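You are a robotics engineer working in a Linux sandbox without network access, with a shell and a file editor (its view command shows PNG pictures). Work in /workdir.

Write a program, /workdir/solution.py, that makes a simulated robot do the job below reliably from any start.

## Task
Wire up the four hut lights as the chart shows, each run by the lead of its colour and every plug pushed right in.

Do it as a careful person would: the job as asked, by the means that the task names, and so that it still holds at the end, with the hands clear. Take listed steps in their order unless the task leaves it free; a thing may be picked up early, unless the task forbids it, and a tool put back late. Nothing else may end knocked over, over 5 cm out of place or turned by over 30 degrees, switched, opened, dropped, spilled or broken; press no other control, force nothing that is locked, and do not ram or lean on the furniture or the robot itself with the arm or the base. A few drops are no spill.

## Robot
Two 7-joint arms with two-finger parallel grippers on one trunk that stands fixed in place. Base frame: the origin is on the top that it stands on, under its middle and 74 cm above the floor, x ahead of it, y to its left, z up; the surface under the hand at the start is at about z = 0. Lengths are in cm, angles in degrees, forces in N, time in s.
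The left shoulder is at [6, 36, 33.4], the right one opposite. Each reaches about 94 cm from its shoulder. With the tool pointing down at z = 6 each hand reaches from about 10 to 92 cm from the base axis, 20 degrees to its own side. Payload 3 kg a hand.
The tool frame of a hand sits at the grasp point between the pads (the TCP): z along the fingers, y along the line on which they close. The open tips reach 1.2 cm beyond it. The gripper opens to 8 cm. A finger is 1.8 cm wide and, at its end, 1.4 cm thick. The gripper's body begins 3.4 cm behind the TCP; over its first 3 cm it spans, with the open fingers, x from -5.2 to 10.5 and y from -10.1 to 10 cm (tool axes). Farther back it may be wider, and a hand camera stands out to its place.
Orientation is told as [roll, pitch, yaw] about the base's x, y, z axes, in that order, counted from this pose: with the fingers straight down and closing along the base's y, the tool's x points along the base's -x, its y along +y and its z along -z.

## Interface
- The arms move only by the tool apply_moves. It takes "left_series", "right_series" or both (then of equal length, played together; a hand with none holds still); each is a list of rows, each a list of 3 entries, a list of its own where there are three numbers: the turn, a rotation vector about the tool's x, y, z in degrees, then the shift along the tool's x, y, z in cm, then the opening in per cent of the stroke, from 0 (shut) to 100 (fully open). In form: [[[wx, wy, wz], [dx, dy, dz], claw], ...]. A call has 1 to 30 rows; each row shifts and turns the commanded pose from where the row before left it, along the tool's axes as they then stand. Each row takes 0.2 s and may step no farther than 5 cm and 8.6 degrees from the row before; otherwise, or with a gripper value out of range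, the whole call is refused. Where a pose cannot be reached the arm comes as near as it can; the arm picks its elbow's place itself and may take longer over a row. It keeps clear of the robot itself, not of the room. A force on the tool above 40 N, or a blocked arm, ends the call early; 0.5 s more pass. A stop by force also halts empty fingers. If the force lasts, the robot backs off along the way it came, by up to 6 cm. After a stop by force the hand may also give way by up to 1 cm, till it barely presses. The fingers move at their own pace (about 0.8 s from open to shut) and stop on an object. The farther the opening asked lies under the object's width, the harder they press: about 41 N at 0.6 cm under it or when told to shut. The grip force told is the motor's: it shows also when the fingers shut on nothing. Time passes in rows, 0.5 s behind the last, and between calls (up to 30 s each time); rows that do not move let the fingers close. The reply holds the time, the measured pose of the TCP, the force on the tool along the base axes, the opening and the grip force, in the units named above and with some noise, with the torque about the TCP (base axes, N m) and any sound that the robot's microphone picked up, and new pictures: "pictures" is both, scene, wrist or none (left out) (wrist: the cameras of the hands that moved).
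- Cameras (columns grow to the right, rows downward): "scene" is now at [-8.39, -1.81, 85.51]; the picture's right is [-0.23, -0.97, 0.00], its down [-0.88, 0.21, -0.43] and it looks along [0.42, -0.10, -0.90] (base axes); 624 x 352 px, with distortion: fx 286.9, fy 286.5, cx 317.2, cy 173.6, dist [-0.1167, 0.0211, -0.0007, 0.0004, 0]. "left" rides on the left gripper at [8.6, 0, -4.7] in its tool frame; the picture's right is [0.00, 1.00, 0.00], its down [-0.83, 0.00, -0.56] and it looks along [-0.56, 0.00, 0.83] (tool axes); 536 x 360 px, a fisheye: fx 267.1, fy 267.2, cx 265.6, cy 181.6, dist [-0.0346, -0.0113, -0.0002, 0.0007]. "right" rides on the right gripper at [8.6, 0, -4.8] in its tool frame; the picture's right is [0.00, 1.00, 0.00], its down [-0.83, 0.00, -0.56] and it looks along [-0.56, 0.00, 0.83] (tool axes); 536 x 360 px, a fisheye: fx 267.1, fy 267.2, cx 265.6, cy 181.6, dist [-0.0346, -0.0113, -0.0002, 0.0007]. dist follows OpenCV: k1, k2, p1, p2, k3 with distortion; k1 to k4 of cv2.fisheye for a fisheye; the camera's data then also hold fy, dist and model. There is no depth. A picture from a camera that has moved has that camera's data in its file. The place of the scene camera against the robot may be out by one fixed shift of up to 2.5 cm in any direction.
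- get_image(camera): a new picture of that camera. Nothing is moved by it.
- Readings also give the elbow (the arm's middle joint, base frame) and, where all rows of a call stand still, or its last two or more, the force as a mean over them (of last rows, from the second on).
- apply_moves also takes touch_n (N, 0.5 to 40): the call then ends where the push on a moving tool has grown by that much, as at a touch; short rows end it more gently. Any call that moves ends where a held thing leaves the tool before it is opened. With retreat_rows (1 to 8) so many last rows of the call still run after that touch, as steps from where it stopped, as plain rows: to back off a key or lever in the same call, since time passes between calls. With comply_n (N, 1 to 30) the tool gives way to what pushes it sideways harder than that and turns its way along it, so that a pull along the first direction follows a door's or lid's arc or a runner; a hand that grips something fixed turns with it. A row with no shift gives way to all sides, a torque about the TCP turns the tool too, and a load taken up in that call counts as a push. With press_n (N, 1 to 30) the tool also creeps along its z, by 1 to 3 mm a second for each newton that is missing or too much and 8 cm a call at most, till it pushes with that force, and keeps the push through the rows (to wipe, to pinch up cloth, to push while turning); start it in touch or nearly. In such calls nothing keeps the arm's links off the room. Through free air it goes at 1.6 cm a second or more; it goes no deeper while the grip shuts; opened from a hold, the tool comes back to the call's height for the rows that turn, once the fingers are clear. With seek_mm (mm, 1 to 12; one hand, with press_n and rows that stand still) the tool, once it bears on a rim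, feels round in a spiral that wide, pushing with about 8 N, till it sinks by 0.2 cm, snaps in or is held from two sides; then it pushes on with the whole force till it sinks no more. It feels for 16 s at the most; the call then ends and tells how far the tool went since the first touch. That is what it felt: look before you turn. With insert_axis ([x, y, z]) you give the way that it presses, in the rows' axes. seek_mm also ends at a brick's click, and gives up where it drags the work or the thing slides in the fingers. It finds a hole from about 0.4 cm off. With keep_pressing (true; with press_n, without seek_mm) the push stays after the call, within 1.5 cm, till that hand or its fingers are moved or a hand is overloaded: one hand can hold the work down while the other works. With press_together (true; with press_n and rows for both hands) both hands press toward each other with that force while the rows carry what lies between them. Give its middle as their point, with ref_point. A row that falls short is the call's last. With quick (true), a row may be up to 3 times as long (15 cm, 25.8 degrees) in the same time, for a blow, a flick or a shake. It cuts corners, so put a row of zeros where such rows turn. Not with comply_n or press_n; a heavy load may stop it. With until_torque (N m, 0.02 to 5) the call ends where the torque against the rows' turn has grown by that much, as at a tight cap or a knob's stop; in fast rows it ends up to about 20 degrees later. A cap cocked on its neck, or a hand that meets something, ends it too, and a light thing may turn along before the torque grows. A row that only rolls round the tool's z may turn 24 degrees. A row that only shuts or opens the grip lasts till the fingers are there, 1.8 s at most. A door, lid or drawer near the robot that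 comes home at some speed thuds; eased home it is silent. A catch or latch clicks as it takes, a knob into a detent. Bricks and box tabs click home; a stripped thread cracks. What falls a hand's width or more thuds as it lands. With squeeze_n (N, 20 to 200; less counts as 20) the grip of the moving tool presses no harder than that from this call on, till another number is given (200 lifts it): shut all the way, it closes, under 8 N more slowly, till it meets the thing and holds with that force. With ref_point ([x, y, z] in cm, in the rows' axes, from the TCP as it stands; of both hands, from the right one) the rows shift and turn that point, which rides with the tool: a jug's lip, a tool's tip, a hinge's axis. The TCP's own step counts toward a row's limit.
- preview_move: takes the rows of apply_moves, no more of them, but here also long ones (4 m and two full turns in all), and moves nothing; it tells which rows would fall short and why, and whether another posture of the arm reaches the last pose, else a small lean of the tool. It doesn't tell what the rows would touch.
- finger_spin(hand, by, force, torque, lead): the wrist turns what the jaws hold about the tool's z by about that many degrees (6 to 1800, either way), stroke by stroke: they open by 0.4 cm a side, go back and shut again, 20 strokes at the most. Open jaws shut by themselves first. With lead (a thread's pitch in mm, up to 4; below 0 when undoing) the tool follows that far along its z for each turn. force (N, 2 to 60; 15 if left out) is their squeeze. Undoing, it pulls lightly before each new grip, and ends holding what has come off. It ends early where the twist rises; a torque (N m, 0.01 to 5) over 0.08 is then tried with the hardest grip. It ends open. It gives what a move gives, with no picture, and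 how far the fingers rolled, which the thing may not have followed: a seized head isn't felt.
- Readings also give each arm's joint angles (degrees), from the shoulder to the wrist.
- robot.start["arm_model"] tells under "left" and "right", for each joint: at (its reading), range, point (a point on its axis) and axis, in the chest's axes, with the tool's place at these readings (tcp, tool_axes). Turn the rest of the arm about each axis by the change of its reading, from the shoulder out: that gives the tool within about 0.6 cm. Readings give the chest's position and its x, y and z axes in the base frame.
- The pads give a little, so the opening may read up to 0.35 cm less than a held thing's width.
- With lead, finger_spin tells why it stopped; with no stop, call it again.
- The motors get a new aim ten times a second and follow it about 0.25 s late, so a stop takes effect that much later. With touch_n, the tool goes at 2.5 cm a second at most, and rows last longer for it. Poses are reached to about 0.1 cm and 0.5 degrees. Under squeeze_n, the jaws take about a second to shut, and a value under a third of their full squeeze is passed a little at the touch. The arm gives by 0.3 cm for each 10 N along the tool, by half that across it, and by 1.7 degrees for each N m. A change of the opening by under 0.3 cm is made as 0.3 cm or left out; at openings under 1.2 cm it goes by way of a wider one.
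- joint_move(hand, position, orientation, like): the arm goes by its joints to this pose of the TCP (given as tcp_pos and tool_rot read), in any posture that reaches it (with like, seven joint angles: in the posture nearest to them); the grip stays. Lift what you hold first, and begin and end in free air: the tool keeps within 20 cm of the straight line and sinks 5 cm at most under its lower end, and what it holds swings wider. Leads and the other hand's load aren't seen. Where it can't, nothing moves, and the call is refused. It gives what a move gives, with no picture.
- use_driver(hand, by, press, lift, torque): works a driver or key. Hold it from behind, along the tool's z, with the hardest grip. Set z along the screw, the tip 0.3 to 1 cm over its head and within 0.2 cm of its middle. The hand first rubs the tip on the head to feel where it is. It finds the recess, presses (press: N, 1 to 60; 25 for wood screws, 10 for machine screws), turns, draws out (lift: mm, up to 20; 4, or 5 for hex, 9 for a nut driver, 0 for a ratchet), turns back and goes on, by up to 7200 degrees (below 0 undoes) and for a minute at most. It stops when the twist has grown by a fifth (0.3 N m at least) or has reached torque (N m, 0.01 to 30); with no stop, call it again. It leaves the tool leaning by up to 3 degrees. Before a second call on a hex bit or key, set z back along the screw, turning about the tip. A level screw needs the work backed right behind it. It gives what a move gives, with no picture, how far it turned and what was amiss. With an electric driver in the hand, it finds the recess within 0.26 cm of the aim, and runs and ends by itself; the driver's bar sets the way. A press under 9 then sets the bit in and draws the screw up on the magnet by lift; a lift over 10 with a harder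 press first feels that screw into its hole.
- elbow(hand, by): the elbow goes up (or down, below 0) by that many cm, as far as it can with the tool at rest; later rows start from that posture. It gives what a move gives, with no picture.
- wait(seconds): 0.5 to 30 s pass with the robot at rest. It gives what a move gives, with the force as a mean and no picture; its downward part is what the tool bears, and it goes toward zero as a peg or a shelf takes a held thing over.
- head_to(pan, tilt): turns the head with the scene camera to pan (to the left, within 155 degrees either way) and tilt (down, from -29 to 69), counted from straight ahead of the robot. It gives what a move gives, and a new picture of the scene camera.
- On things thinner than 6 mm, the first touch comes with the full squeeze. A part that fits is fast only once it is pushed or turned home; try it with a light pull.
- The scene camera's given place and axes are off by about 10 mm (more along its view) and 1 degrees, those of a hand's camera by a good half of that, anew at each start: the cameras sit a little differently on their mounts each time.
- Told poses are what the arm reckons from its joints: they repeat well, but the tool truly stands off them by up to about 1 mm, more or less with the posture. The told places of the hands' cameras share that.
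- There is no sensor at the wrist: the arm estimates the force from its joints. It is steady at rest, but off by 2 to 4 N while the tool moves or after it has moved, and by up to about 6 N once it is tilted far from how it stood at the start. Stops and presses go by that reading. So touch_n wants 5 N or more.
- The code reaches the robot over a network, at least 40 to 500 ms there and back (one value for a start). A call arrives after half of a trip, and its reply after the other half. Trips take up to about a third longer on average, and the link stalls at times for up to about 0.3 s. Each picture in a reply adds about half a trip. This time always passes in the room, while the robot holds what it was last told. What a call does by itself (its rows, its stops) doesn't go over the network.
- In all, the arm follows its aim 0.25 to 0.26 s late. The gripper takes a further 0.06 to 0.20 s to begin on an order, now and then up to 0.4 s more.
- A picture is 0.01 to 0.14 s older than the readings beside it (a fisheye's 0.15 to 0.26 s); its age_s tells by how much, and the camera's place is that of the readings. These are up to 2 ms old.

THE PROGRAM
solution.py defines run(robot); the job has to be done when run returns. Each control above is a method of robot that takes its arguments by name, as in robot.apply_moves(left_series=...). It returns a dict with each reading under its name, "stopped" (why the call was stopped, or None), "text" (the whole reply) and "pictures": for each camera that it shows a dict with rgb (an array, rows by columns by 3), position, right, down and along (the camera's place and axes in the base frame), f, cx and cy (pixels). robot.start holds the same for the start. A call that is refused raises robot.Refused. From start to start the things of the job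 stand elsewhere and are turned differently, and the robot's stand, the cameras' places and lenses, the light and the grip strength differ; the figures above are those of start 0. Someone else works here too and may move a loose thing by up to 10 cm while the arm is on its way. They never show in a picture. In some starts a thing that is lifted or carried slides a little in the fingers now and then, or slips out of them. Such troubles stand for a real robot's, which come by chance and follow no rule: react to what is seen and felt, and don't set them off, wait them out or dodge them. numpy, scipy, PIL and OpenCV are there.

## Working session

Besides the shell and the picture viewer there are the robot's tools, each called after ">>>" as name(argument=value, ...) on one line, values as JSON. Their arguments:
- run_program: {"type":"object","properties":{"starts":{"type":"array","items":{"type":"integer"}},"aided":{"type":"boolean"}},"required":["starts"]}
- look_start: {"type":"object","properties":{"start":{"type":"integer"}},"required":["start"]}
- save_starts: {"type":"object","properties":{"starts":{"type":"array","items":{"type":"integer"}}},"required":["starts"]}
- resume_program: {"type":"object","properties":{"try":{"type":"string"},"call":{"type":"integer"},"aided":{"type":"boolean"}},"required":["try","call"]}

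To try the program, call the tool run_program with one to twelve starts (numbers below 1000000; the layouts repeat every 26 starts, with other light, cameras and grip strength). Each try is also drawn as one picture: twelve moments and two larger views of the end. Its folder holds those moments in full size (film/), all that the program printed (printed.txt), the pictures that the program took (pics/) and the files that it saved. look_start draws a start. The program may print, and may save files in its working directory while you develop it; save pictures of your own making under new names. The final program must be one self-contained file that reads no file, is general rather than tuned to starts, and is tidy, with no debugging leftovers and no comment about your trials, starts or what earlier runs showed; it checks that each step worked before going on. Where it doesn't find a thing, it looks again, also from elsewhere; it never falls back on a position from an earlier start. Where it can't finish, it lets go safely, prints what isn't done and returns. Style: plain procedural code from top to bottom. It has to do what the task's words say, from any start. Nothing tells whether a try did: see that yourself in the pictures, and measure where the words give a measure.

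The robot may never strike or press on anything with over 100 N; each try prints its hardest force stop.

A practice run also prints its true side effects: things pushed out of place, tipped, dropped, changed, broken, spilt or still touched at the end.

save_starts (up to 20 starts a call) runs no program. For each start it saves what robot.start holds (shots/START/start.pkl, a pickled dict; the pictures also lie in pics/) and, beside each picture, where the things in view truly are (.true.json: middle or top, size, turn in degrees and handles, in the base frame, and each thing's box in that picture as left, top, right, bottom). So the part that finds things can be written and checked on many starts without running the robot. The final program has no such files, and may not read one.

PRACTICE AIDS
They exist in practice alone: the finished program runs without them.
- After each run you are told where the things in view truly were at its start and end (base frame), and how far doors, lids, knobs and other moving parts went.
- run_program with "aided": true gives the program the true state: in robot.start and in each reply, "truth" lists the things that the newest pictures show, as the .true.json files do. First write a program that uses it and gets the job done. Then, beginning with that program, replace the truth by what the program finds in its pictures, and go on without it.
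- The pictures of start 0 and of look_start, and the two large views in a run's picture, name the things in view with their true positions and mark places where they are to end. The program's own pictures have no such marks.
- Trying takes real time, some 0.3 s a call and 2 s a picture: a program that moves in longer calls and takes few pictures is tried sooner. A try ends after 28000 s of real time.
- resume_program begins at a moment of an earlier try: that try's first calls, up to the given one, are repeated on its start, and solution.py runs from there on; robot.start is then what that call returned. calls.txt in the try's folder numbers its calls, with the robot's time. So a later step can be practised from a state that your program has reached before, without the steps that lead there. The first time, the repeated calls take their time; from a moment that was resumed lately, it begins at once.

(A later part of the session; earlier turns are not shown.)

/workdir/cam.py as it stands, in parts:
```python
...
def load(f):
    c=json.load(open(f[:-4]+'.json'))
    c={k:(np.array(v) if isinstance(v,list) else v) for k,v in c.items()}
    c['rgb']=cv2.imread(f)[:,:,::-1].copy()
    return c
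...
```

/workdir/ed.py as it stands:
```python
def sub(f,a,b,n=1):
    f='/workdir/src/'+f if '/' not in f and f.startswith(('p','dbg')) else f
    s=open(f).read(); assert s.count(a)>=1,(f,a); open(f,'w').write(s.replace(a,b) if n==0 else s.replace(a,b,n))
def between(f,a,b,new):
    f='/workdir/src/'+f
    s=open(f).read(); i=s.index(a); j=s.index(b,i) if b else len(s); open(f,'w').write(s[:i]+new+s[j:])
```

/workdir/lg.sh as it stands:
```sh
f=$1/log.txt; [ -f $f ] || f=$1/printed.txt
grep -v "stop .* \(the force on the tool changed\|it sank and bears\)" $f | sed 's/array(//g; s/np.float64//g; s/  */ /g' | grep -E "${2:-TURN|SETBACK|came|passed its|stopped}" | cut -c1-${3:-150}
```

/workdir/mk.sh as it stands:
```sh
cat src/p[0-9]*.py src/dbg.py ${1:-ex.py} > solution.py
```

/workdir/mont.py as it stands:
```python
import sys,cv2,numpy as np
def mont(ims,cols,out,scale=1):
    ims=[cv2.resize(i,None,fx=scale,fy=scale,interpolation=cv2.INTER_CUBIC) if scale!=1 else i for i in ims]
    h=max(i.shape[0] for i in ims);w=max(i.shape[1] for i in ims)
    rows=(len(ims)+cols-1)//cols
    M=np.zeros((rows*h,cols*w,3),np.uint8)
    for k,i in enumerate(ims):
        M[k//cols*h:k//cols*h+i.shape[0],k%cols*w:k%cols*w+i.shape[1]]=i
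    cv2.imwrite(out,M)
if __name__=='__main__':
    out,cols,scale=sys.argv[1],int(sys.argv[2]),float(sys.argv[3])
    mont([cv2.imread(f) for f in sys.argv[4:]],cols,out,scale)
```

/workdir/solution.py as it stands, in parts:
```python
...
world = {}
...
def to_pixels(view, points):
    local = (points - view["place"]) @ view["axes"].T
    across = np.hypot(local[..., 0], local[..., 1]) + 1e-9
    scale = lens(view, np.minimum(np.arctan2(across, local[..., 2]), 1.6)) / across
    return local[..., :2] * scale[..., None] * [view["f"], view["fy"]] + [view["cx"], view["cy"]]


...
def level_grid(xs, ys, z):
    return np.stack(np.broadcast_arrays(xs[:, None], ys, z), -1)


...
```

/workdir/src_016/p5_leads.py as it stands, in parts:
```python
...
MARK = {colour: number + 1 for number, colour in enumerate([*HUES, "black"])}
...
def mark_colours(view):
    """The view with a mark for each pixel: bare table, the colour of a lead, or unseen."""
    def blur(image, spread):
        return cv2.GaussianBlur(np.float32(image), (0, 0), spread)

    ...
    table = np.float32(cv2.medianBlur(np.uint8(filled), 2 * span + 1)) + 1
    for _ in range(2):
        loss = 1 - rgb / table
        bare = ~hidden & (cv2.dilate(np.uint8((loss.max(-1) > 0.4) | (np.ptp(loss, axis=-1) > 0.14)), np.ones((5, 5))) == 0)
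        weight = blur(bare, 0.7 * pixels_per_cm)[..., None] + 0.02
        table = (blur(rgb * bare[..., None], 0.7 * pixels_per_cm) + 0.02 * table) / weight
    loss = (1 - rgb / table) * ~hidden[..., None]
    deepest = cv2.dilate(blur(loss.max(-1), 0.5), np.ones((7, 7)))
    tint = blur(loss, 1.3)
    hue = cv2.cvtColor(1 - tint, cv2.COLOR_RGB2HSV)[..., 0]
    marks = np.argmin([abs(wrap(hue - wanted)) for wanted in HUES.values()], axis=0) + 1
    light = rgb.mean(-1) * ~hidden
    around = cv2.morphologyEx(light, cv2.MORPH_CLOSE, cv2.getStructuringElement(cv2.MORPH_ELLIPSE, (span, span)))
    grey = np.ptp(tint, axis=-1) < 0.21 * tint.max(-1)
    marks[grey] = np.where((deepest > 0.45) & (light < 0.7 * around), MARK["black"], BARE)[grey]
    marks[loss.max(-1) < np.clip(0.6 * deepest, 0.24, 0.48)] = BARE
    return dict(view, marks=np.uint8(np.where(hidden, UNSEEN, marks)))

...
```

>>> run_program(starts=[32,29])

```text
start 32: the program ran to its end; ended at 1094 s after 677 calls; force stops 0; side effects: none; picture: runs/017_start32/film.png
truly, at the start (base frame, cm): black lead middle [27.8, -18.6, 0.3]; black plug middle [28.2, 8.0, 0.7], turned -2.0 degrees; black plug middle [27.4, -45.2, 0.7], turned 180.0 degrees; yellow lead middle [34.6, -23.6, 0.3]; yellow plug middle [35.4, 2.2, 0.7], turned -168.0 degrees; yellow plug middle [32.2, -49.6, 0.7], turned 4.0 degrees; blue lead middle [33.6, -10.5, 0.3]; blue plug middle [32.1, 16.1, 0.7], turned -176.0 degrees; blue plug middle [35.1, -37.0, 0.7], turned 3.0 degrees; red lead middle [22.7, -6.4, 0.3]; red plug middle [22.5, 20.2, 0.7], turned -7.0 degrees; red plug middle [23.1, -33.1, 0.7], turned -9.0 degrees; green lead middle [20.4, -21.1, 0.3]; green plug middle [18.8, 5.5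, 0.7], turned -2.0 degrees; green plug middle [22.1, -47.7, 0.7], turned -170.0 degrees; wiring chart middle [61.1, -11.7, 13.3], turned -92.0 degrees
truly, at the end (base frame, cm): black lead middle [24.6, 0.4, 0.8]; black plug middle [38.1, 2.1, 2.6], turned 89.0 degrees; black plug middle [38.1, -5.5, 2.6], turned -88.0 degrees; yellow lead middle [31.7, 0.2, 1.1]; yellow plug middle [38.1, 11.0, 2.6], turned 140.0 degrees; yellow plug middle [38.1, -9.5, 2.6], turned 104.0 degrees; blue lead middle [26.2, -28.0, 1.1]; blue plug middle [38.1, -13.5, 2.6], turned -88.0 degrees; blue plug middle [38.1, -43.5, 2.6], turned -93.0 degrees; red lead middle [27.9, 1.0, 1.2]; red plug middle [38.1, 20.0, 2.5], turned 99.0 degrees; red plug middle [38.1, -17.5, 2.6], turned -109.0 degrees; green lead middle [24.3, -27.6, 0.9]; green plug middle [38.1, -21.5, 2.6], turned 87.0 degrees; green plug middle [38.1, -33.5, 2.6], turned -116.0 degrees
seated 10 missing set() turns 19 tried 9

start 29: the program ran to its end; ended at 1440 s after 897 calls; force stops 0; side effects: none; picture: runs/017_start29/film.png
truly, at the start (base frame, cm): black lead middle [29.5, -13.7, 0.7]; black plug middle [26.2, 12.5, 0.7], turned -174.0 degrees; black plug middle [28.4, -39.9, 0.7], turned -7.0 degrees; yellow lead middle [30.5, -18.1, 0.3]; yellow plug middle [32.2, 7.6, 0.7], turned 8.0 degrees; yellow plug middle [25.7, -43.7, 0.7], turned -178.0 degrees; blue lead middle [37.3, -14.8, 0.3]; blue plug middle [37.2, 11.8, 0.7], turned -18.0 degrees; blue plug middle [37.3, -41.4, 0.7], turned -47.0 degrees; red lead middle [25.1, 2.2, 0.3]; red plug middle [25.3, 28.9, 0.7], turned -10.0 degrees; red plug middle [25.0, -24.4, 0.7], turned -10.0 degrees; green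 lead middle [29.7, -10.2, 0.3]; green plug middle [28.6, 16.4, 0.7], turned 1.0 degrees; green plug middle [30.1, -36.8, 0.7], turned 179.0 degrees; wiring chart middle [59.1, -5.9, 13.3], turned -88.0 degrees
truly, at the end (base frame, cm): black lead middle [24.6, -0.2, 0.9]; black plug middle [38.1, 2.0, 2.6], turned 91.0 degrees; black plug middle [38.1, -5.5, 2.6], turned 89.0 degrees; yellow lead middle [24.9, 1.7, 1.0]; yellow plug middle [38.1, 11.0, 2.6], turned -83.0 degrees; yellow plug middle [38.1, -9.5, 2.6], turned -85.0 degrees; blue lead middle [26.5, -30.1, 1.5]; blue plug middle [38.1, -43.5, 2.6], turned -93.0 degrees; blue plug middle [38.1, -13.5, 2.6], turned -90.0 degrees; red lead middle [28.0, 1.1, 1.5]; red plug middle [38.1, 20.0, 2.6], turned -83.0 degrees; red plug middle [38.1, -17.5, 2.6], turned -91.0 degrees; green lead middle [24.3, -27.4, 0.8]; green plug middle [38.1, -21.5, 2.6], turned 91.0 degrees; green plug middle [38.1, -33.5, 2.6], turned -85.0 degrees
seated 10 missing set() turns 26 tried 16
```

```bash
cd /workdir; for r in runs/017_start32 runs/017_start29; do echo $r; sh lg.sh $r "TURN|SETBACK|came|passed its|stopped|refused|seek|shares|wiggle|no route|look" 150; done
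```

```text
runs/017_start32
26 look right no room to look
26 look right no room to look
51 look left no room to look
51 look left no room to look
68 TURN 0 black [28.1 8.2] 89 left tow plug [28.1 8.2] to [40.2 85.7] turn -180 tilt -12 tips 0.33 cost 2.48 cpu 1.9
113 no route for red left None [22.37 20.27 0.7 ] 91 30
113 no route for red left None [22.37 20.27 0.7 ] 111 30
113 TURN 1 yellow [35.4 2.4] 104 left tow plug [35.4 2.4] to [47.2 91.7] turn -90 tilt 8 tips 0.33 cost 3.08 cpu 5.5
164 no route for red left None [22.33 20.27 0.7 ] 88 30
164 no route for red left None [22.33 20.27 0.7 ] 108 30
164 TURN 2 red [22.3 20.3] 88 left tow plug [22.3 20.3] to [33.2 97.7] turn 40 tilt 30 tips 0.33 cost 3.29 cpu 5.0
197 refused left [ -33. 8. -19. 158. -106. 4. -201.] [ -33. 17. -34. 128. -138. -17. -185.] [23.8 5.4 15.3 19.5 5.1 50.3 2.6]
226 TURN 3 blue [39.9 44.6] 108 left tow plug [39.9 44.6] to [22.2 78.6] turn 0 tilt 8 tips 0.33 cost 3.21 cpu 5.2
282 TURN 4 green [18.7 5.6] 95 right tow plug [18.7 5.6] to [29.3 31.7] turn 140 tilt 8 tips 0.33 cost 1.54 cpu 1.1
337 TURN 5 green [ 18.4 -15.1] -89 left tow plug [ 18.4 -15.1] to [ 23.4 -19.4] turn 0 tilt 8 tips 0.33 cost 2.02 cpu 0.7
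382 TURN 6 green [ 23.3 -19.2] -87 left green hut turn 0 tilt 30 tips 0.12 cost 1.98 cpu 1.2
410 seek green hut [-0.09 -0.15 0.09] 1.18 [-0.2 -1.1 -0.3] ['h: [0.74, -0.04, 0.02]', 'heard: snap']
427 no route for green left 4 [27.06 13.06 0.7 ] 69 30
427 no route for green left 4 [27.06 13.06 0.7 ] 89 30
427 TURN 7 green [27.1 13.3] 89 right 4 turn 0 tilt 12 tips 0.12 cost 1.45 cpu 2.2
462 seek 4 [ 0.24 -0.1 0.06] 1.22 [0.1 0.3 1.5] ['uch: [0.75, 0.0, 0.04]', 'heard: snap']
484 TURN 8 blue [36.8 30.5] -85 left blue hut turn 0 tilt 30 tips 0.12 cost 3.17 cpu 1.8
524 seek blue hut [-0.27 -0.13 0.08] 1.22 [-1.7 -0.3 -2.9] ['h: [0.75, -0.04, 0.01]', 'heard: snap']
541 no route for blue left 2 [20.76 2.18 0.7 ] 121 12
541 no route for blue left 2 [20.76 2.18 0.7 ] 141 12
541 no route for blue left 2 [20.76 2.18 0.7 ] 101 12
541 TURN 9 blue [20.7 2.5] 101 right 2 turn 20 tilt 12 tips 0.12 cost 1.49 cpu 3.5
575 seek 2 [ 0.1 -0.15 0.03] 1.22 [-1.7 0.5 1. ] ['h: [0.87, -0.03, 0.06]', 'heard: snap']
596 TURN 10 black [28. 40.3] -92 left IN turn -20 tilt 30 tips 0.12 cost 2.35 cpu 1.6
625 refused left [ 86. -15. -26. 169. 74. 7. -42.] [ 87. 23. -14. 147. 80. -12. -17.] [ 5. 5.4 8. 7. 6.7 13. 1.6]
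636 seek IN [ 0.12 -0.13 0.02] 1.22 [-0.5 -0.4 -4. ] ['ch: [0.76, 0.02, 0.04]', 'heard: snap']
654 shares {'IN': (0.67), 'blue hut': (0.97), '2': (1.0), 'green hut': (0.97), '4': (1.0)}
654 TURN 11 black [31.7 42.7] 77 left cells turn 40 tilt 30 tips 0.33 cost 2.05 cpu 1.5
685 seek cells [-0.22 -0.07 0.04] 1.18 [-1.3 0.1 -0.9] ['h: [0.82, -0.16, 0.03]', 'heard: snap']
710 shares {'cells': (0.66), 'IN': (0.59), 'blue hut': (0.96), '2': (1.0), 'green hut': (0.93), '4': (0.97)}
710 TURN 12 red [33.8 48.5] 99 left tow plug [33.8 48.5] to [33.2 97.7] turn -180 tilt 8 tips 0.33 cost 2.91 cpu 1.0
754 shares {'cells': (0.66), 'IN': (0.7), 'blue hut': (1.0), '2': (0.94), 'green hut': (0.89), '4': (0.97)}
754 TURN 13 yellow [39.4 39.9] -104 left 1 turn 0 tilt 12 tips 0.12 cost 1.25 cpu 2.4
791 seek 1 [-0.22 -0.13 0.06] 1.18 [-2.5 -1. 0.7] ['h: [0.75, -0.04, 0.05]', 'heard: snap']
811 shares {'cells': (0.79), 'IN': (0.71), '1': (0.78), 'blue hut': (0.97), '2': (0.92), 'green hut': (0.96), '4': (0.97)}
811 TURN 14 yellow [32.7 37.3] 77 left tow cord [27.1 9.1] to [27.4 1.6] turn 7 tilt 8 tips -0.05 cost 3.99 cpu 0.6
859 shares {'cells': (0.73), 'IN': (0.66), '1': (0.79), 'blue hut': (0.94), '2': (0.93), 'green hut': (0.95), '4': (0.98)}
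859 TURN 15 yellow [31.2 29. ] 123 right tow plug [31.2 29. ] to [23.3 16.6] turn 0 tilt 8 tips 0.33 cost 3.80 cpu 0.7
908 shares {'cells': (0.67), 'IN': (0.65), '1': (0.89), 'blue hut': (0.97), '2': (0.93), 'green hut': (0.95), '4': (0.98)}
908 TURN 16 yellow [22.7 18.1] 139 left yellow hut turn 0 tilt 30 tips 0.12 cost 1.32 cpu 1.7
947 seek yellow hut [ 0.12 -0.15 -0.07] 1.22 [-0.5 -0.5 -1.5] ['ch: [0.71, -0.01, 0.0]', 'heard: snap']
969 shares {'cells': (0.71), 'IN': (0.66), 'yellow hut': (0.79), '1': (0.75), 'blue hut': (0.99), '2': (0.94), 'green hut': (0.98), '4': (0.99)}
969 TURN 17 red [31. 38.6] -103 left 3 turn 0 tilt 30 tips 0.12 cost 1.97 cpu 2.3
1010 seek 3 [-0.07 -0.13 0.06] 1.22 [-0.8 -1. -0.1] ['h: [0.71, -0.02, 0.01]', 'heard: snap']
1028 shares {'cells': (0.6), 'IN': (0.72), 'yellow hut': (0.77), '1': (0.82), 'blue hut': (0.95), '2': (0.84), '3': (0.72), 'green hut': (0.9), '4': (
1028 no route for red left red hut [24.62 28.56 0.7 ] 112 30
1028 no route for red left red hut [24.62 28.56 0.7 ] 132 30
1028 TURN 18 red [24.6 28.8] 92 right red hut turn 0 tilt 30 tips 0.12 cost 1.95 cpu 2.2
1062 seek red hut [ 0.12 -0.08 -0.09] 1.22 [1.1 0.2 0.4] ['ch: [0.8, 0.02, -0.04]', 'heard: snap']
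1082 shares {'cells': (0.58), 'IN': (0.69), 'yellow hut': (0.58), '1': (0.87), 'blue hut': (0.99), '2': (0.89), 'red hut': (1.0), '3': (0.84), 'green 
1088 refused right [ 37. -28. 7. 128. 13. 56. 38.] [ 7. -74. 2. 150. 1. 61. -3.] [ 2.3 49.3 3. 18.3 16.8 23.2 9. ]
1090 refused right [ 21. -51. 5. 139. 8. 58. 17.] [ 7. -74. 2. 150. 1. 61. -3.] [ 3.9 54.6 3.2 18.9 16.8 35.5 9. ]
runs/017_start29
25 look right no room to look
25 look right no room to look
49 look left no room to look
49 look left no room to look
68 TURN 0 black [26.2 12.6] 90 left tow plug [26.2 12.6] to [40.4 85.6] turn -180 tilt -12 tips 0.33 cost 2.58 cpu 1.4
115 TURN 1 yellow [32.2 8.8] 108 left tow plug [32.2 8.8] to [47.4 91.6] turn -140 tilt 30 tips 0.33 cost 2.58 cpu 1.4
167 TURN 2 red [25.3 28.9] 94 left tow plug [25.3 28.9] to [33.4 97.6] turn 0 tilt 8 tips 0.33 cost 3.76 cpu 2.1
217 no route for blue left None [37.28 12.03 0.7 ] 359 30
217 TURN 3 blue [37.3 12. ] 89 right tow plug [37.3 12. ] to [27.5 25.6] turn -90 tilt 30 tips 0.33 cost 7.80 cpu 2.8
240 SETBACK it does not lie as it did
259 no route for blue left None [37.39 11.85 0.7 ] 360 30
259 TURN 4 blue [37.4 11.9] 90 right tow plug [37.4 11.9] to [27.5 25.6] turn -90 tilt 30 tips 0.33 cost 8.03 cpu 2.7
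302 TURN 5 blue [27.4 25.8] 121 left tow plug [27.4 25.8] to [22.4 78.6] turn -180 tilt 8 tips 0.33 cost 4.84 cpu 1.9
325 refused left [ 48. 1. -5. 172. 110. 2. -125.] [ 54. -11. -27. 171. 110. -25. -153.] [ 7.4 5.3 8.8 18.8 2.4 37.6 0.3]
328 refused left [ 53. -11. -27. 170. 110. -24. -154.] [ -0. -12. -31. 172. 77. 20. -177.] [12.9 8.9 11.2 18.9 2.5 43. 0.4]
357 TURN 6 green [37.7 33.6] 67 right tow cord [34.7 12.6] to [17.5 16.6] turn -34 tilt 30 tips -0.05 cost 0.16 cpu 3.1
414 TURN 7 green [32. 28.6] 11 right tow plug [32. 28.6] to [29.5 34.6] turn 0 tilt 8 tips 0.33 cost 0.91 cpu 0.7
452 TURN 8 green [ 29. -13.5] -60 right green hut turn 0 tilt 30 tips 0.12 cost 2.39 cpu 0.8
486 seek green hut [-0.01 -0.05 -0.05] 1.26 [-1.1 0.3 1.7] ['h: [0.79, 0.01, -0.07]', 'heard: snap']
508 TURN 9 green [27.6 12.9] 83 right 4 turn 0 tilt 12 tips 0.12 cost 1.19 cpu 1.5
535 seek 4 [ 0.09 -0.12 -0.03] 1.22 [-2.1 1.3 0.6] [': [0.93, -0.04, -0.01]', 'heard: snap']
556 TURN 10 yellow [40. 41.7] -89 left tow plug [40. 41.7] to [ 17.5 -16.4] turn 20 tilt 8 tips 0.33 cost 2.45 cpu 1.6
605 TURN 11 yellow [36.6 32.6] 69 left tow plug [36.6 32.6] to [47.4 91.6] turn -180 tilt 8 tips 0.33 cost 2.76 cpu 1.3
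654 TURN 12 blue [35.3 27.4] -86 left tow cord [29.6 57.9] to [ 17.5 -16.4] turn -118 tilt 30 tips -0.05 cost 6.20 cpu 2.5
713 TURN 13 blue [33.9 7.4] 81 left tow cord [ 23.2 -15. ] to [ 25.5 -37.4] turn 143 tilt 8 tips -0.05 cost 0.97 cpu 1.3
755 TURN 14 blue [ 33.3 -14. ] 78 left tow plug [ 33.3 -14. ] to [27.5 -1.4] turn -90 tilt 8 tips 0.33 cost 1.88 cpu 1.6
796 no route for blue left 2 [27.59 -1.57 0.7 ] 92 12
796 no route for blue left 2 [27.59 -1.57 0.7 ] 112 12
796 TURN 15 blue [27.6 -1.3] 92 right 2 turn 0 tilt 12 tips 0.12 cost 2.78 cpu 2.1
827 seek 2 [ 0.37 -0.14 -0.07] 1.22 [0.1 1.6 0.2] [': [1.08, -0.04, -0.03]', 'heard: snap']
848 TURN 16 black [36.8 28.8] -76 right tow plug [36.8 28.8] to [23.5 1.6] turn 0 tilt 8 tips 0.33 cost 4.13 cpu 1.0
897 TURN 17 blue [ 14.1 -16.9] 103 left tow plug [ 14.1 -16.9] to [23.5 -7.4] turn 160 tilt 8 tips 0.33 cost 5.18 cpu 1.5
906 refused right [ 18. -33. 16. 102. 4. 66. 22.] [ 0. -60. 0. 110. 0. 60. 0.] [ 3.5 72.6 6.6 16.6 26.7 28.7 15. ]
950 TURN 18 blue [23.5 -7.3] 62 right blue hut turn 20 tilt 30 tips 0.12 cost 1.81 cpu 1.0
990 seek blue hut [-0.22 -0.06 0.02] 1.22 [-1.6 1.5 0.1] ['h: [0.78, -0.01, 0.03]', 'heard: snap']
1009 TURN 19 black [23.4 1.5] -81 right IN turn 0 tilt 30 tips 0.12 cost 0.38 cpu 1.6
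1039 seek IN [-0.04 -0.11 0.02] 1.22 [-1.5 0.8 1.3] ['h: [1.04, -0.05, 0.02]', 'heard: snap']
1062 shares {'IN': (0.71), 'blue hut': (1.0), '2': (1.0), 'green hut': (1.0), '4': (1.0)}
1062 TURN 20 black [32.6 41.4] 78 right cells turn 40 tilt 12 tips 0.33 cost 2.01 cpu 1.3
1091 seek cells [-0.21 -0.11 -0.02] 1.22 [-0.6 0.2 1.4] ['h: [1.05, -0.01, 0.04]', 'heard: snap']
1109 shares {'cells': (0.59), 'IN': (0.73), 'blue hut': (1.0), '2': (0.99), 'green hut': (1.0), '4': (1.0)}
1109 TURN 21 yellow [36.1 39.1] -96 left 1 turn 0 tilt 12 tips 0.12 cost 1.68 cpu 1.7
1150 seek 1 [ 0.24 -0.08 0.02] 1.22 [-0.4 -0.3 0.7] [': [1.08, -0.03, -0.02]', 'heard: snap']
1170 shares {'cells': (0.73), 'IN': (0.63), '1': (0.82), 'blue hut': (1.0), '2': (0.95), 'green hut': (1.0), '4': (0.98)}
1170 no route for yellow left yellow hut [28.6 36.32 0.7 ] 124 30
1170 TURN 22 yellow [28.6 36.5] 84 right yellow hut turn 20 tilt 30 tips 0.12 cost 2.07 cpu 1.6
1216 seek yellow hut [-0.23 -0.14 -0.27] 1.22 [-1.3 0.6 -0.6] ['ch: [0.41, 0.0, -0.25]']
1221 wiggle False [-0.14 -0.15 -0.31] 1.22 [-30. -8.2 2.8]
1224 SETBACK it did not go in
1250 shares {'cells': (0.74), 'IN': (0.71), '1': (0.84), 'blue hut': (0.98), '2': (0.98), 'green hut': (1.0), '4': (1.0)}
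1250 no route for yellow left yellow hut [28.85 35.97 0.7 ] 122 30
1250 TURN 23 yellow [28.8 36.2] 102 left yellow hut turn 40 tilt 30 tips 0.12 cost 2.94 cpu 1.4
1290 seek yellow hut [-0.21 -0.02 0.06] 1.26 [-1.6 1. -0.6] ['uch: [1.19, 0.0, 0.03]', 'heard: snap']
1314 shares {'cells': (0.77), 'IN': (0.65), 'yellow hut': (0.88), '1': (0.78), 'blue hut': (0.91), '2': (0.95), 'green hut': (0.96), '4': (1.0)}
1314 no route for red left 3 [29.03 45.05 0.7 ] -107 30
1314 TURN 24 red [29. 44.9] -107 left 3 turn -20 tilt 30 tips 0.12 cost 2.03 cpu 5.2
1360 seek 3 [-0.28 -0.09 0.04] 1.26 [-0.2 0.8 0.5] ['h: [0.81, -0.06, 0.03]', 'heard: snap']
1381 shares {'cells': (0.71), 'IN': (0.67), 'yellow hut': (0.67), '1': (0.82), 'blue hut': (1.0), '2': (0.95), '3': (0.83), 'green hut': (1.0), '4': (
1381 no route for red left red hut [25.8 28.15 0.7 ] 102 30
1381 TURN 25 red [25.8 28.3] 82 right red hut turn 0 tilt 30 tips 0.12 cost 2.84 cpu 1.1
1418 seek red hut [ 0.24 -0.15 -0.03] 1.22 [-1. 0.6 0.9] [': [0.96, -0.05, -0.03]', 'heard: snap']
1435 shares {'cells': (0.74), 'IN': (0.67), 'yellow hut': (0.91), '1': (0.87), 'blue hut': (0.98), '2': (0.98), 'red hut': (0.94), '3': (0.86), 'green
```

```bash
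cd /workdir && cat tm.sh; sh tm.sh runs/017_start29 3 14 2 0.9
```

```text
d=$1; a=$2; b=$3; f=""; for i in $(seq $a $b); do p=$d/turn$(printf %02d $i).png; [ -f $p ] && f="$f $p"; done; python mont.py v/a.png ${4:-3} ${5:-0.8} $f
```

View /workdir/v/a.png

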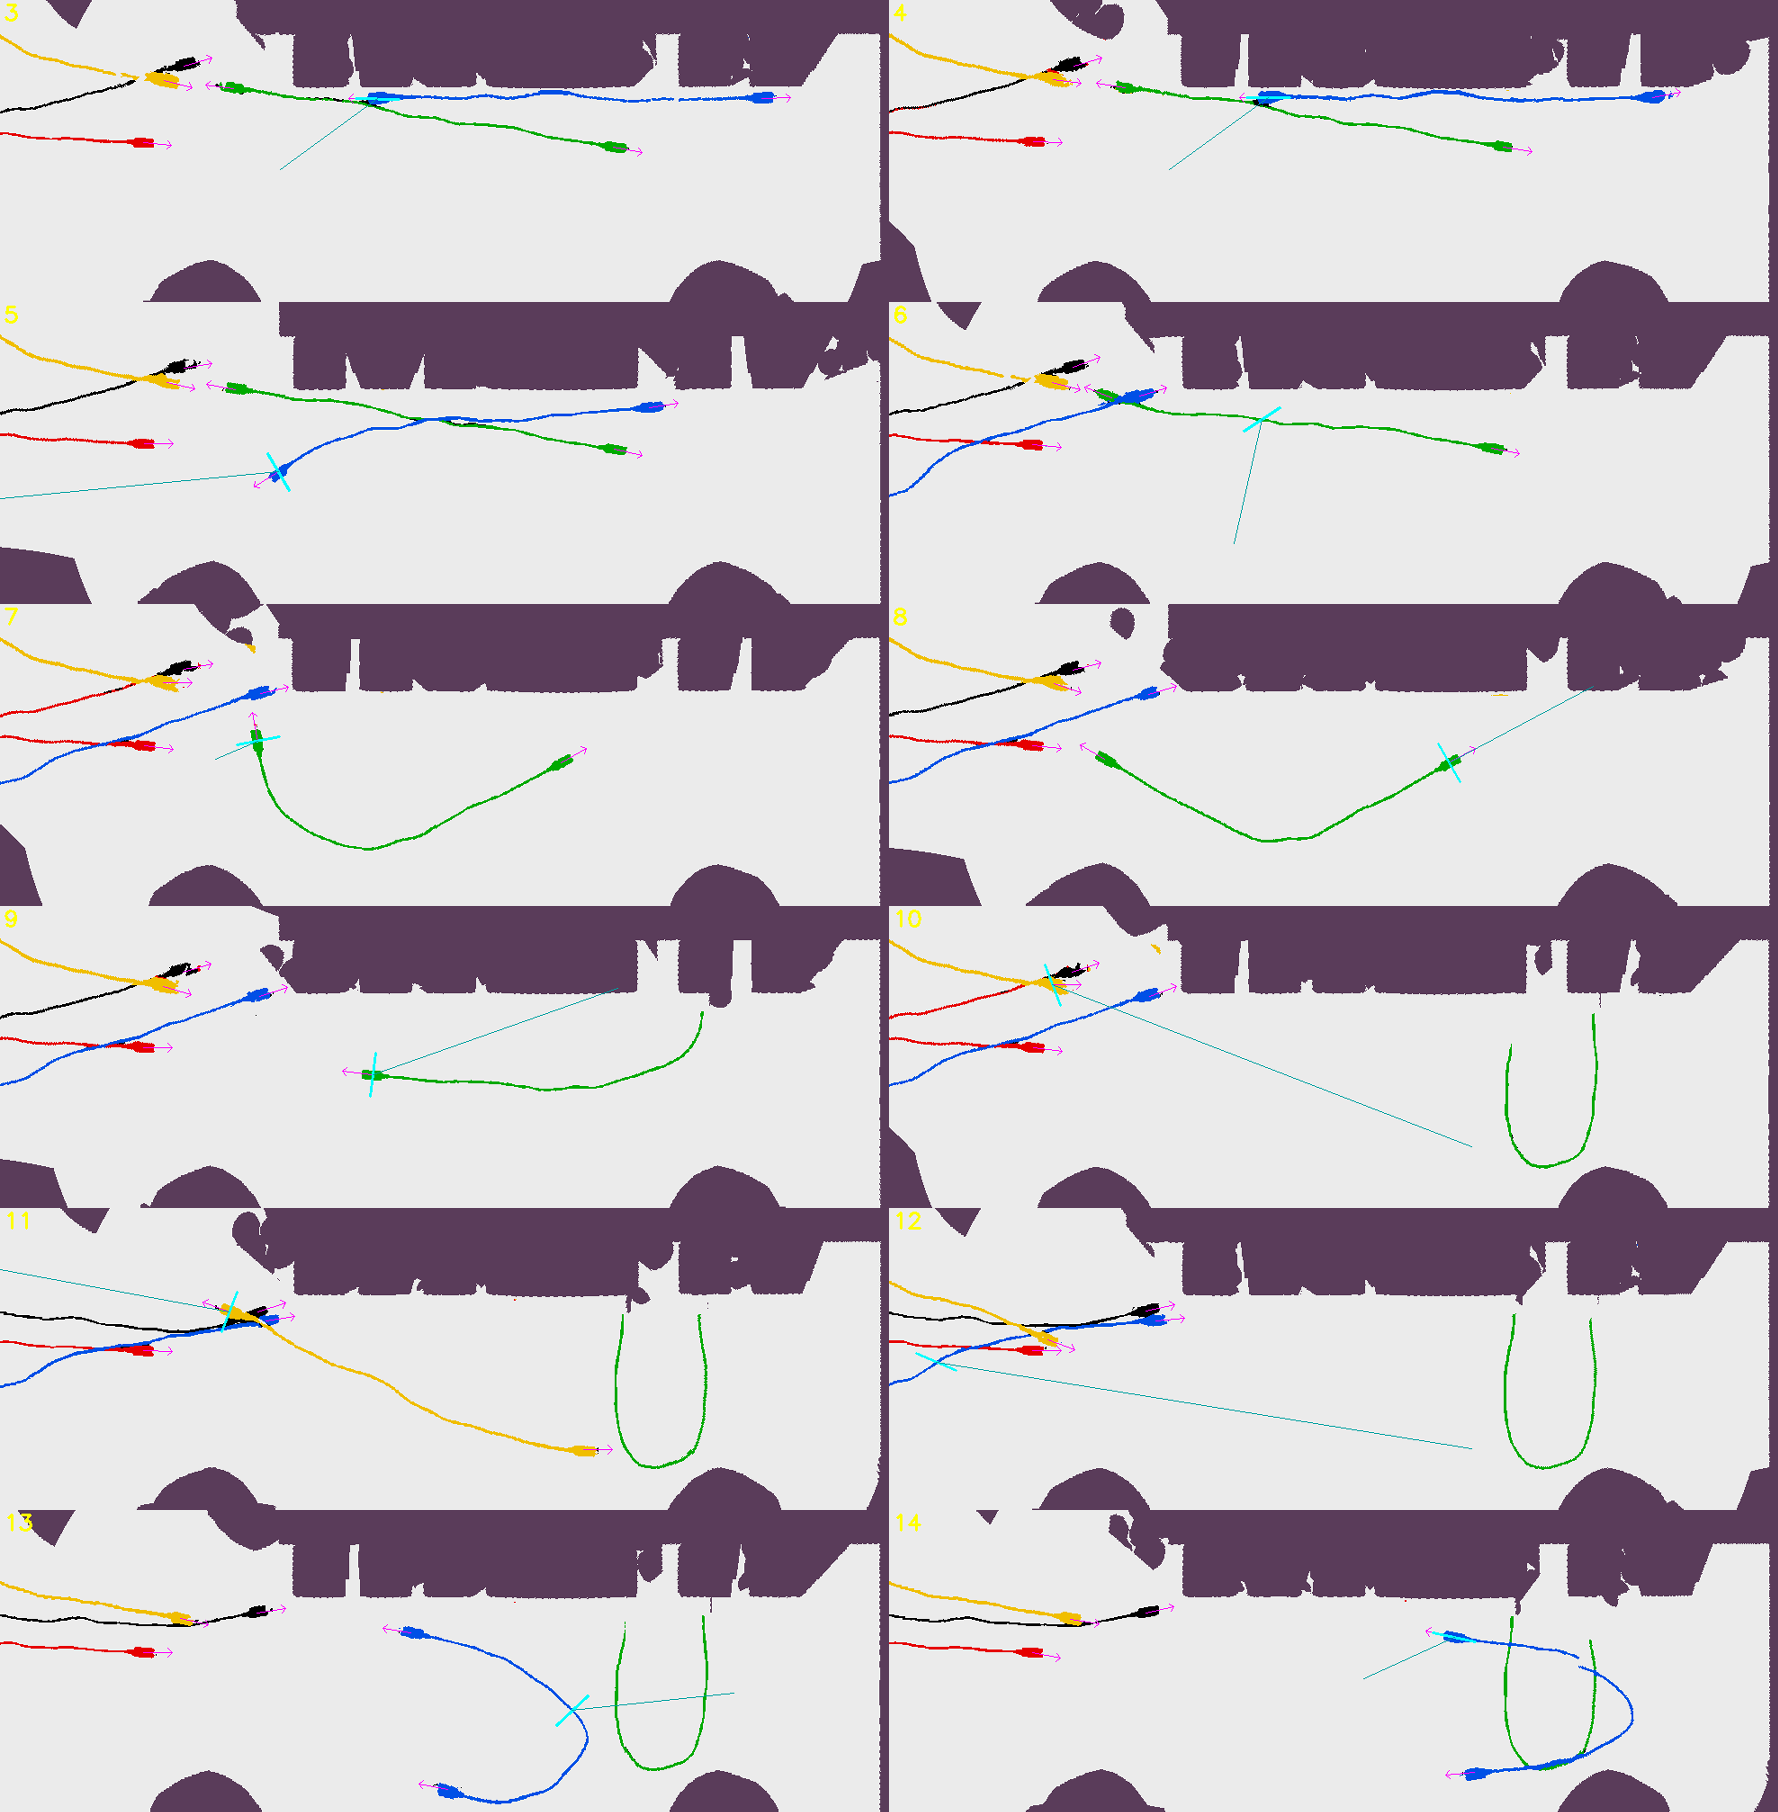

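```bash
cd /workdir && cat raw.py; cat > bk.py <<'E'
import pickle,sys
exec(open('/workdir/solution.py').read())
ims=[]
for t in (7,8,10):
    D=pickle.load(open(f'runs/017_start29/turn{t:02d}.pkl','rb'));world.update(D['world'])
    v=max(D['views'],key=lambda v:v['place'][1])
    PAL=np.zeros((256,3),np.uint8);PAL[:]=(90,60,90);PAL[0]=(235,235,235);PAL[1]=(0,0,230);PAL[2]=(0,190,240);PAL[3]=(0,170,0);PAL[4]=(230,80,0);PAL[5]=(0,0,0)
    ims.append(np.hstack([v['rgb'][...,::-1],PAL[v['marks']]]));print(v['place'])
cv2.imwrite('v/a.png',cv2.resize(np.vstack(ims),None,fx=1.4,fy=1.4,interpolation=cv2.INTER_CUBIC))
E
python bk.py
```

```text
import sys,pickle,cv2,numpy as np,glob
from mont import mont
d=sys.argv[1];ims=[]
for a in sys.argv[2:]:
    if a[0]=='h':
        v,p=pickle.load(open(sorted(glob.glob(d+'/d*hover.pkl'))[int(a[1:])],'rb'));V=[v]
    else:
        t,_,k=a.partition(':');V=pickle.load(open(d+'/turn%02d.pkl'%int(t),'rb'))['views']
        V=sorted(V,key=lambda v:-v['place'][1])
        if k: V=[V[int(k)]]
    for v in V:
        i=v['rgb'][::-1,::-1,::-1].copy();cv2.putText(i,a,(4,18),0,.6,(255,0,255),2);ims.append(i)
mont(ims,3,'v/b.png',1.1)
[27.43 44.87 28.47]
[28.7  37.98 26.48]
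[27.45 45.01 28.49]
```

View /workdir/v/a.png

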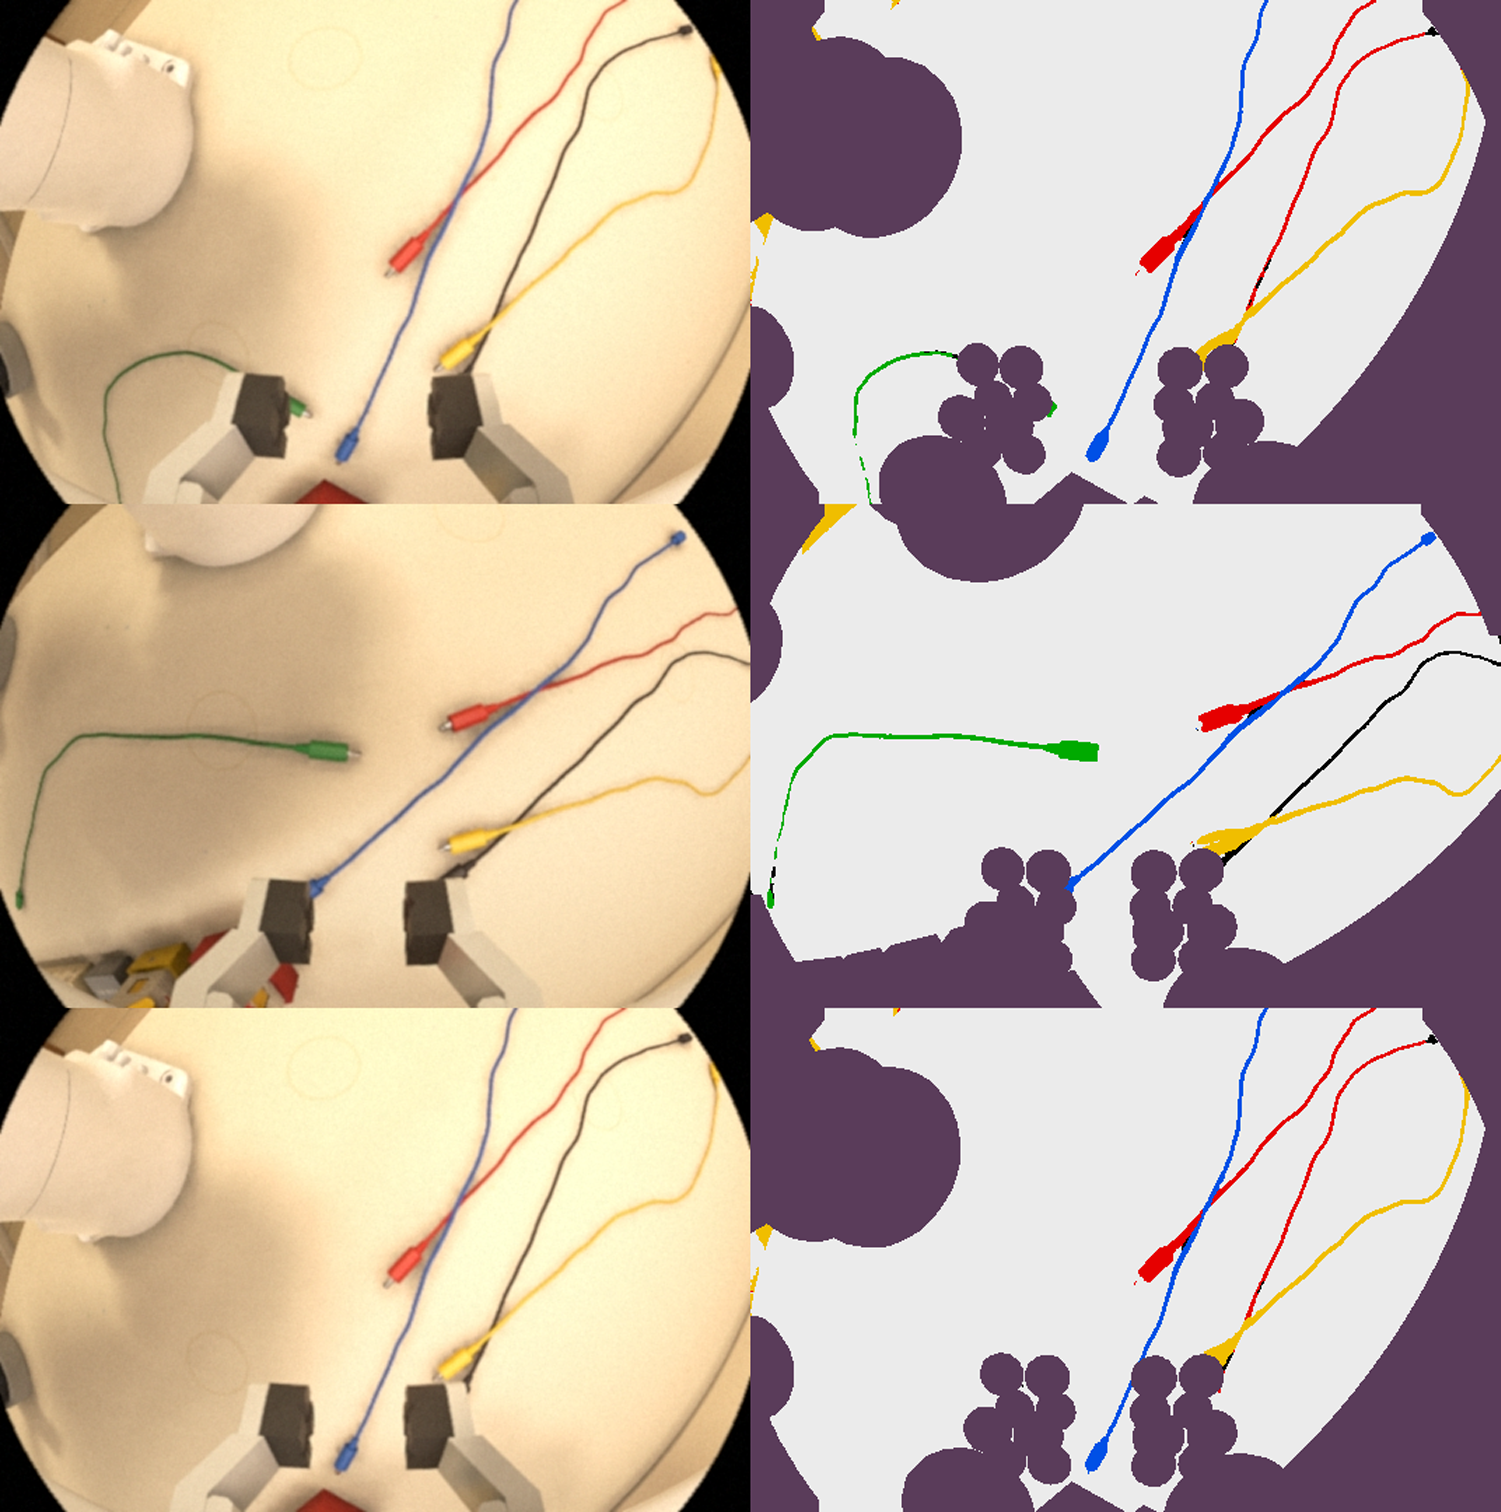

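```bash
cd /workdir && cat > bk2.py <<'E'
import pickle,sys
exec(open('/workdir/solution.py').read())
D=pickle.load(open(f'runs/017_start29/turn07.pkl','rb'));world.update(D['world'])
v=max(D['views'],key=lambda v:v['place'][1]);r=v['rgb']
for name,(y,x) in dict(black=(130,392),black2=(220,358),red=(100,372),yellow=(160,418),blue=(250,279),green=(290,76)).items():
    print(name);print(r[y,x-7:x+8].T)
for y,x in((200,100),(150,180),(100,200),(60,280),(100,320),(200,450)):print(y,x,r[y-3:y+4,x-3:x+4].mean((0,1)).round())
E
python bk2.py
```

```text
black
[[252 254 254 255 253 255 255 240 183 123 150 220 255 255 255]
 [251 250 248 243 238 237 236 213 156  97 127 199 238 244 245]
 [207 206 203 199 195 193 192 174 124  70  99 165 199 201 202]]
black2
[[255 249 206 147 110 133 174 196 205 215 230 249 254 255 255]
 [230 220 180 122  84 105 143 159 165 170 184 206 217 224 229]
 [188 182 147  95  61  78 106 109  98  87  86  98 111 133 154]]
red
[[240 255 255 255 255 255 255 254 254 255 254 255 254 254 255]
 [154 206 230 239 245 246 248 247 250 252 252 253 253 254 255]
 [120 168 190 196 201 202 202 203 205 208 208 209 209 211 212]]
yellow
[[255 255 255 255 255 253 253 255 255 253 255 255 255 255 252]
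 [251 253 252 250 250 244 246 245 241 238 240 240 235 225 214]
 [209 211 210 209 207 201 201 201 197 192 194 192 185 167 143]]
blue
[[255 254 253 255 252 236 198 140 126 166 218 247 253 255 255]
 [237 233 228 228 227 214 180 130 120 157 201 225 230 232 234]
 [195 190 187 188 188 185 169 140 136 161 187 194 190 190 192]]
green
[[192 193 190 185 164 122 111 147 172 178 184 189 191 193 193]
 [162 163 160 160 148 115 105 134 150 151 154 161 164 163 165]
 [126 127 125 124 110  76  68  99 116 118 120 125 126 125 125]]
200 100 [193. 162. 124.]
150 180 [220. 188. 145.]
100 200 [254. 238. 190.]
60 280 [255. 248. 200.]
100 320 [254. 251. 206.]
200 450 [254. 243. 200.]
```

```bash
cd /workdir && python - <<'E'
from ed import *
sub('p5_leads.py','''    tint = blur(loss, 1.3)
''','''    white = np.median(table[~hidden & (table.max(-1) <= np.percentile(table.max(-1)[~hidden], 20))], axis=0)
    unclipped = np.where(table > 245, white * (table / white).max(-1, keepdims=True), table)
    tint = blur(np.where(loss > 0.04, 1 - rgb / unclipped, loss), 1.3)
''')
E
sh mk.sh; cat > cf.py <<'E'
"""Disagreement of colour marks between the views of a turn, old marks against new ones."""
import pickle,sys,glob,collections
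exec(open('/workdir/solution.py').read())
names={v:k for k,v in MARK.items()}
def conf(views):
    g=level_grid(np.arange(10,45,.125),np.arange(-55,65,.125),.3);M=[]
    for v in views:
        p=to_pixels(v,g).astype(np.float32);m=cv2.remap(v['marks'],p[...,0],p[...,1],cv2.INTER_NEAREST,borderValue=255)
        m[np.linalg.norm(g-v['place'],axis=-1)>42]=255;M.append(m)
    C=collections.Counter()
    for a,b in itertools.combinations(M,2):
        k=(a>0)&(a<255)&(b>0)&(b<255)
        C.update(zip(np.minimum(a[k],b[k]).tolist(),np.maximum(a[k],b[k]).tolist()))
    return C
for d in sys.argv[1:]:
    old=collections.Counter();new=collections.Counter()
    for f in sorted(glob.glob(d+'/turn*.pkl'))[::2]:
        D=pickle.load(open(f,'rb'));world.update(D['world'])
        old+=conf(D['views']);new+=conf([mark_colours(v) for v in D['views']])
    print(d,' '.join('%s-%s %d>%d'%(names[a][:3],names[b][:3],old[a,b],new[a,b]) for a,b in sorted(set(old)|set(new)) if max(old[a,b],new[a,b])>60))
E
ls runs; python cf.py runs/017* runs/016* runs/015*
```

```text
003_start0
004_start0
005_start0
006_start0
007_start0
008_start0
009_start0
010_start0
011_start0
012_start0
012_start15
012_start9
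013_start0
013_start6
014_start0
015_start0
015_start11
015_start2
015_start6
016_start0
017_start29
017_start32
runs/017_start29 red-red 7054>6911 red-yel 205>159 red-gre 137>133 red-blu 166>165 red-bla 278>163 yel-yel 9065>8985 yel-blu 426>426 yel-bla 417>466 gre-gre 13383>13501 gre-blu 447>451 gre-bla 2166>2051 blu-blu 12715>12723 blu-bla 441>442 bla-bla 8369>8682
runs/017_start32 red-red 7722>7722 red-blu 176>176 red-bla 106>106 yel-yel 6829>6829 yel-blu 263>263 yel-bla 386>386 gre-gre 9291>9291 gre-bla 372>372 blu-blu 7679>7679 blu-bla 76>76 bla-bla 5729>5729
runs/016_start0 red-red 12168>12166 red-yel 563>560 red-blu 189>189 red-bla 235>234 yel-yel 8698>8692 yel-blu 365>366 yel-bla 987>983 gre-gre 15316>15316 gre-blu 165>165 gre-bla 1922>1922 blu-blu 13430>13430 blu-bla 469>469 bla-bla 9950>9961
runs/015_start0 red-red 15215>15214 red-yel 5452>5452 red-gre 452>452 red-blu 2387>2387 red-bla 3987>3987 yel-yel 24039>24021 yel-gre 1638>1638 yel-blu 1893>1897 yel-bla 4652>4666 gre-gre 14992>14992 gre-blu 905>905 gre-bla 2641>2641 blu-blu 16072>16088 blu-bla 2495>2487 bla-bla 14531>14524
runs/015_start11 red-red 10325>10325 red-yel 764>764 red-gre 100>100 red-blu 257>257 red-bla 529>529 yel-yel 14697>14697 yel-gre 408>408 yel-blu 540>540 yel-bla 1304>1304 gre-gre 9617>9617 gre-blu 289>289 gre-bla 1370>1370 blu-blu 15749>15749 blu-bla 719>719 bla-bla 8154>8154
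runs/015_start2 red-red 12239>12121 red-yel 2304>2184 red-gre 664>650 red-blu 1114>1100 red-bla 1037>1059 yel-yel 21064>21165 yel-gre 1983>1948 yel-blu 2452>2454 yel-bla 2137>2150 gre-gre 12556>12597 gre-blu 1241>1241 gre-bla 2035>2052 blu-blu 12459>12511 blu-bla 2058>2028 bla-bla 10352>10377
runs/015_start6 red-red 16310>16310 red-yel 2373>2373 red-gre 66>66 red-blu 1990>1990 red-bla 2540>2540 yel-yel 21922>21919 yel-gre 94>94 yel-blu 2203>2203 yel-bla 4986>4986 gre-gre 17460>17460 gre-blu 686>686 gre-bla 2141>2141 blu-blu 18863>18863 blu-bla 3817>3817 bla-bla 12949>12949
```

```bash
cd /workdir && cat > bk.py <<'E'
import pickle,sys,glob
exec(open('/workdir/solution.py').read())
PAL=np.zeros((256,3),np.uint8);PAL[:]=(90,60,90);PAL[0]=(235,235,235);PAL[1]=(0,0,230);PAL[2]=(0,190,240);PAL[3]=(0,170,0);PAL[4]=(230,80,0);PAL[5]=(0,0,0)
ims=[]
for a in sys.argv[2:]:
    t,k=map(int,a.split(':'))
    D=pickle.load(open(f'{sys.argv[1]}/turn{t:02d}.pkl','rb'));world.update(D['world'])
    v=mark_colours(sorted(D['views'],key=lambda v:-v['place'][1])[k])
    ims.append(np.hstack([v['rgb'][...,::-1],PAL[v['marks']]]))
cv2.imwrite('v/a.png',cv2.resize(np.vstack(ims),None,fx=1.3,fy=1.3,interpolation=cv2.INTER_CUBIC))
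E
python bk.py runs/017_start29 7:0 12:2 20:2 26:2
```

```text
(no output)
```

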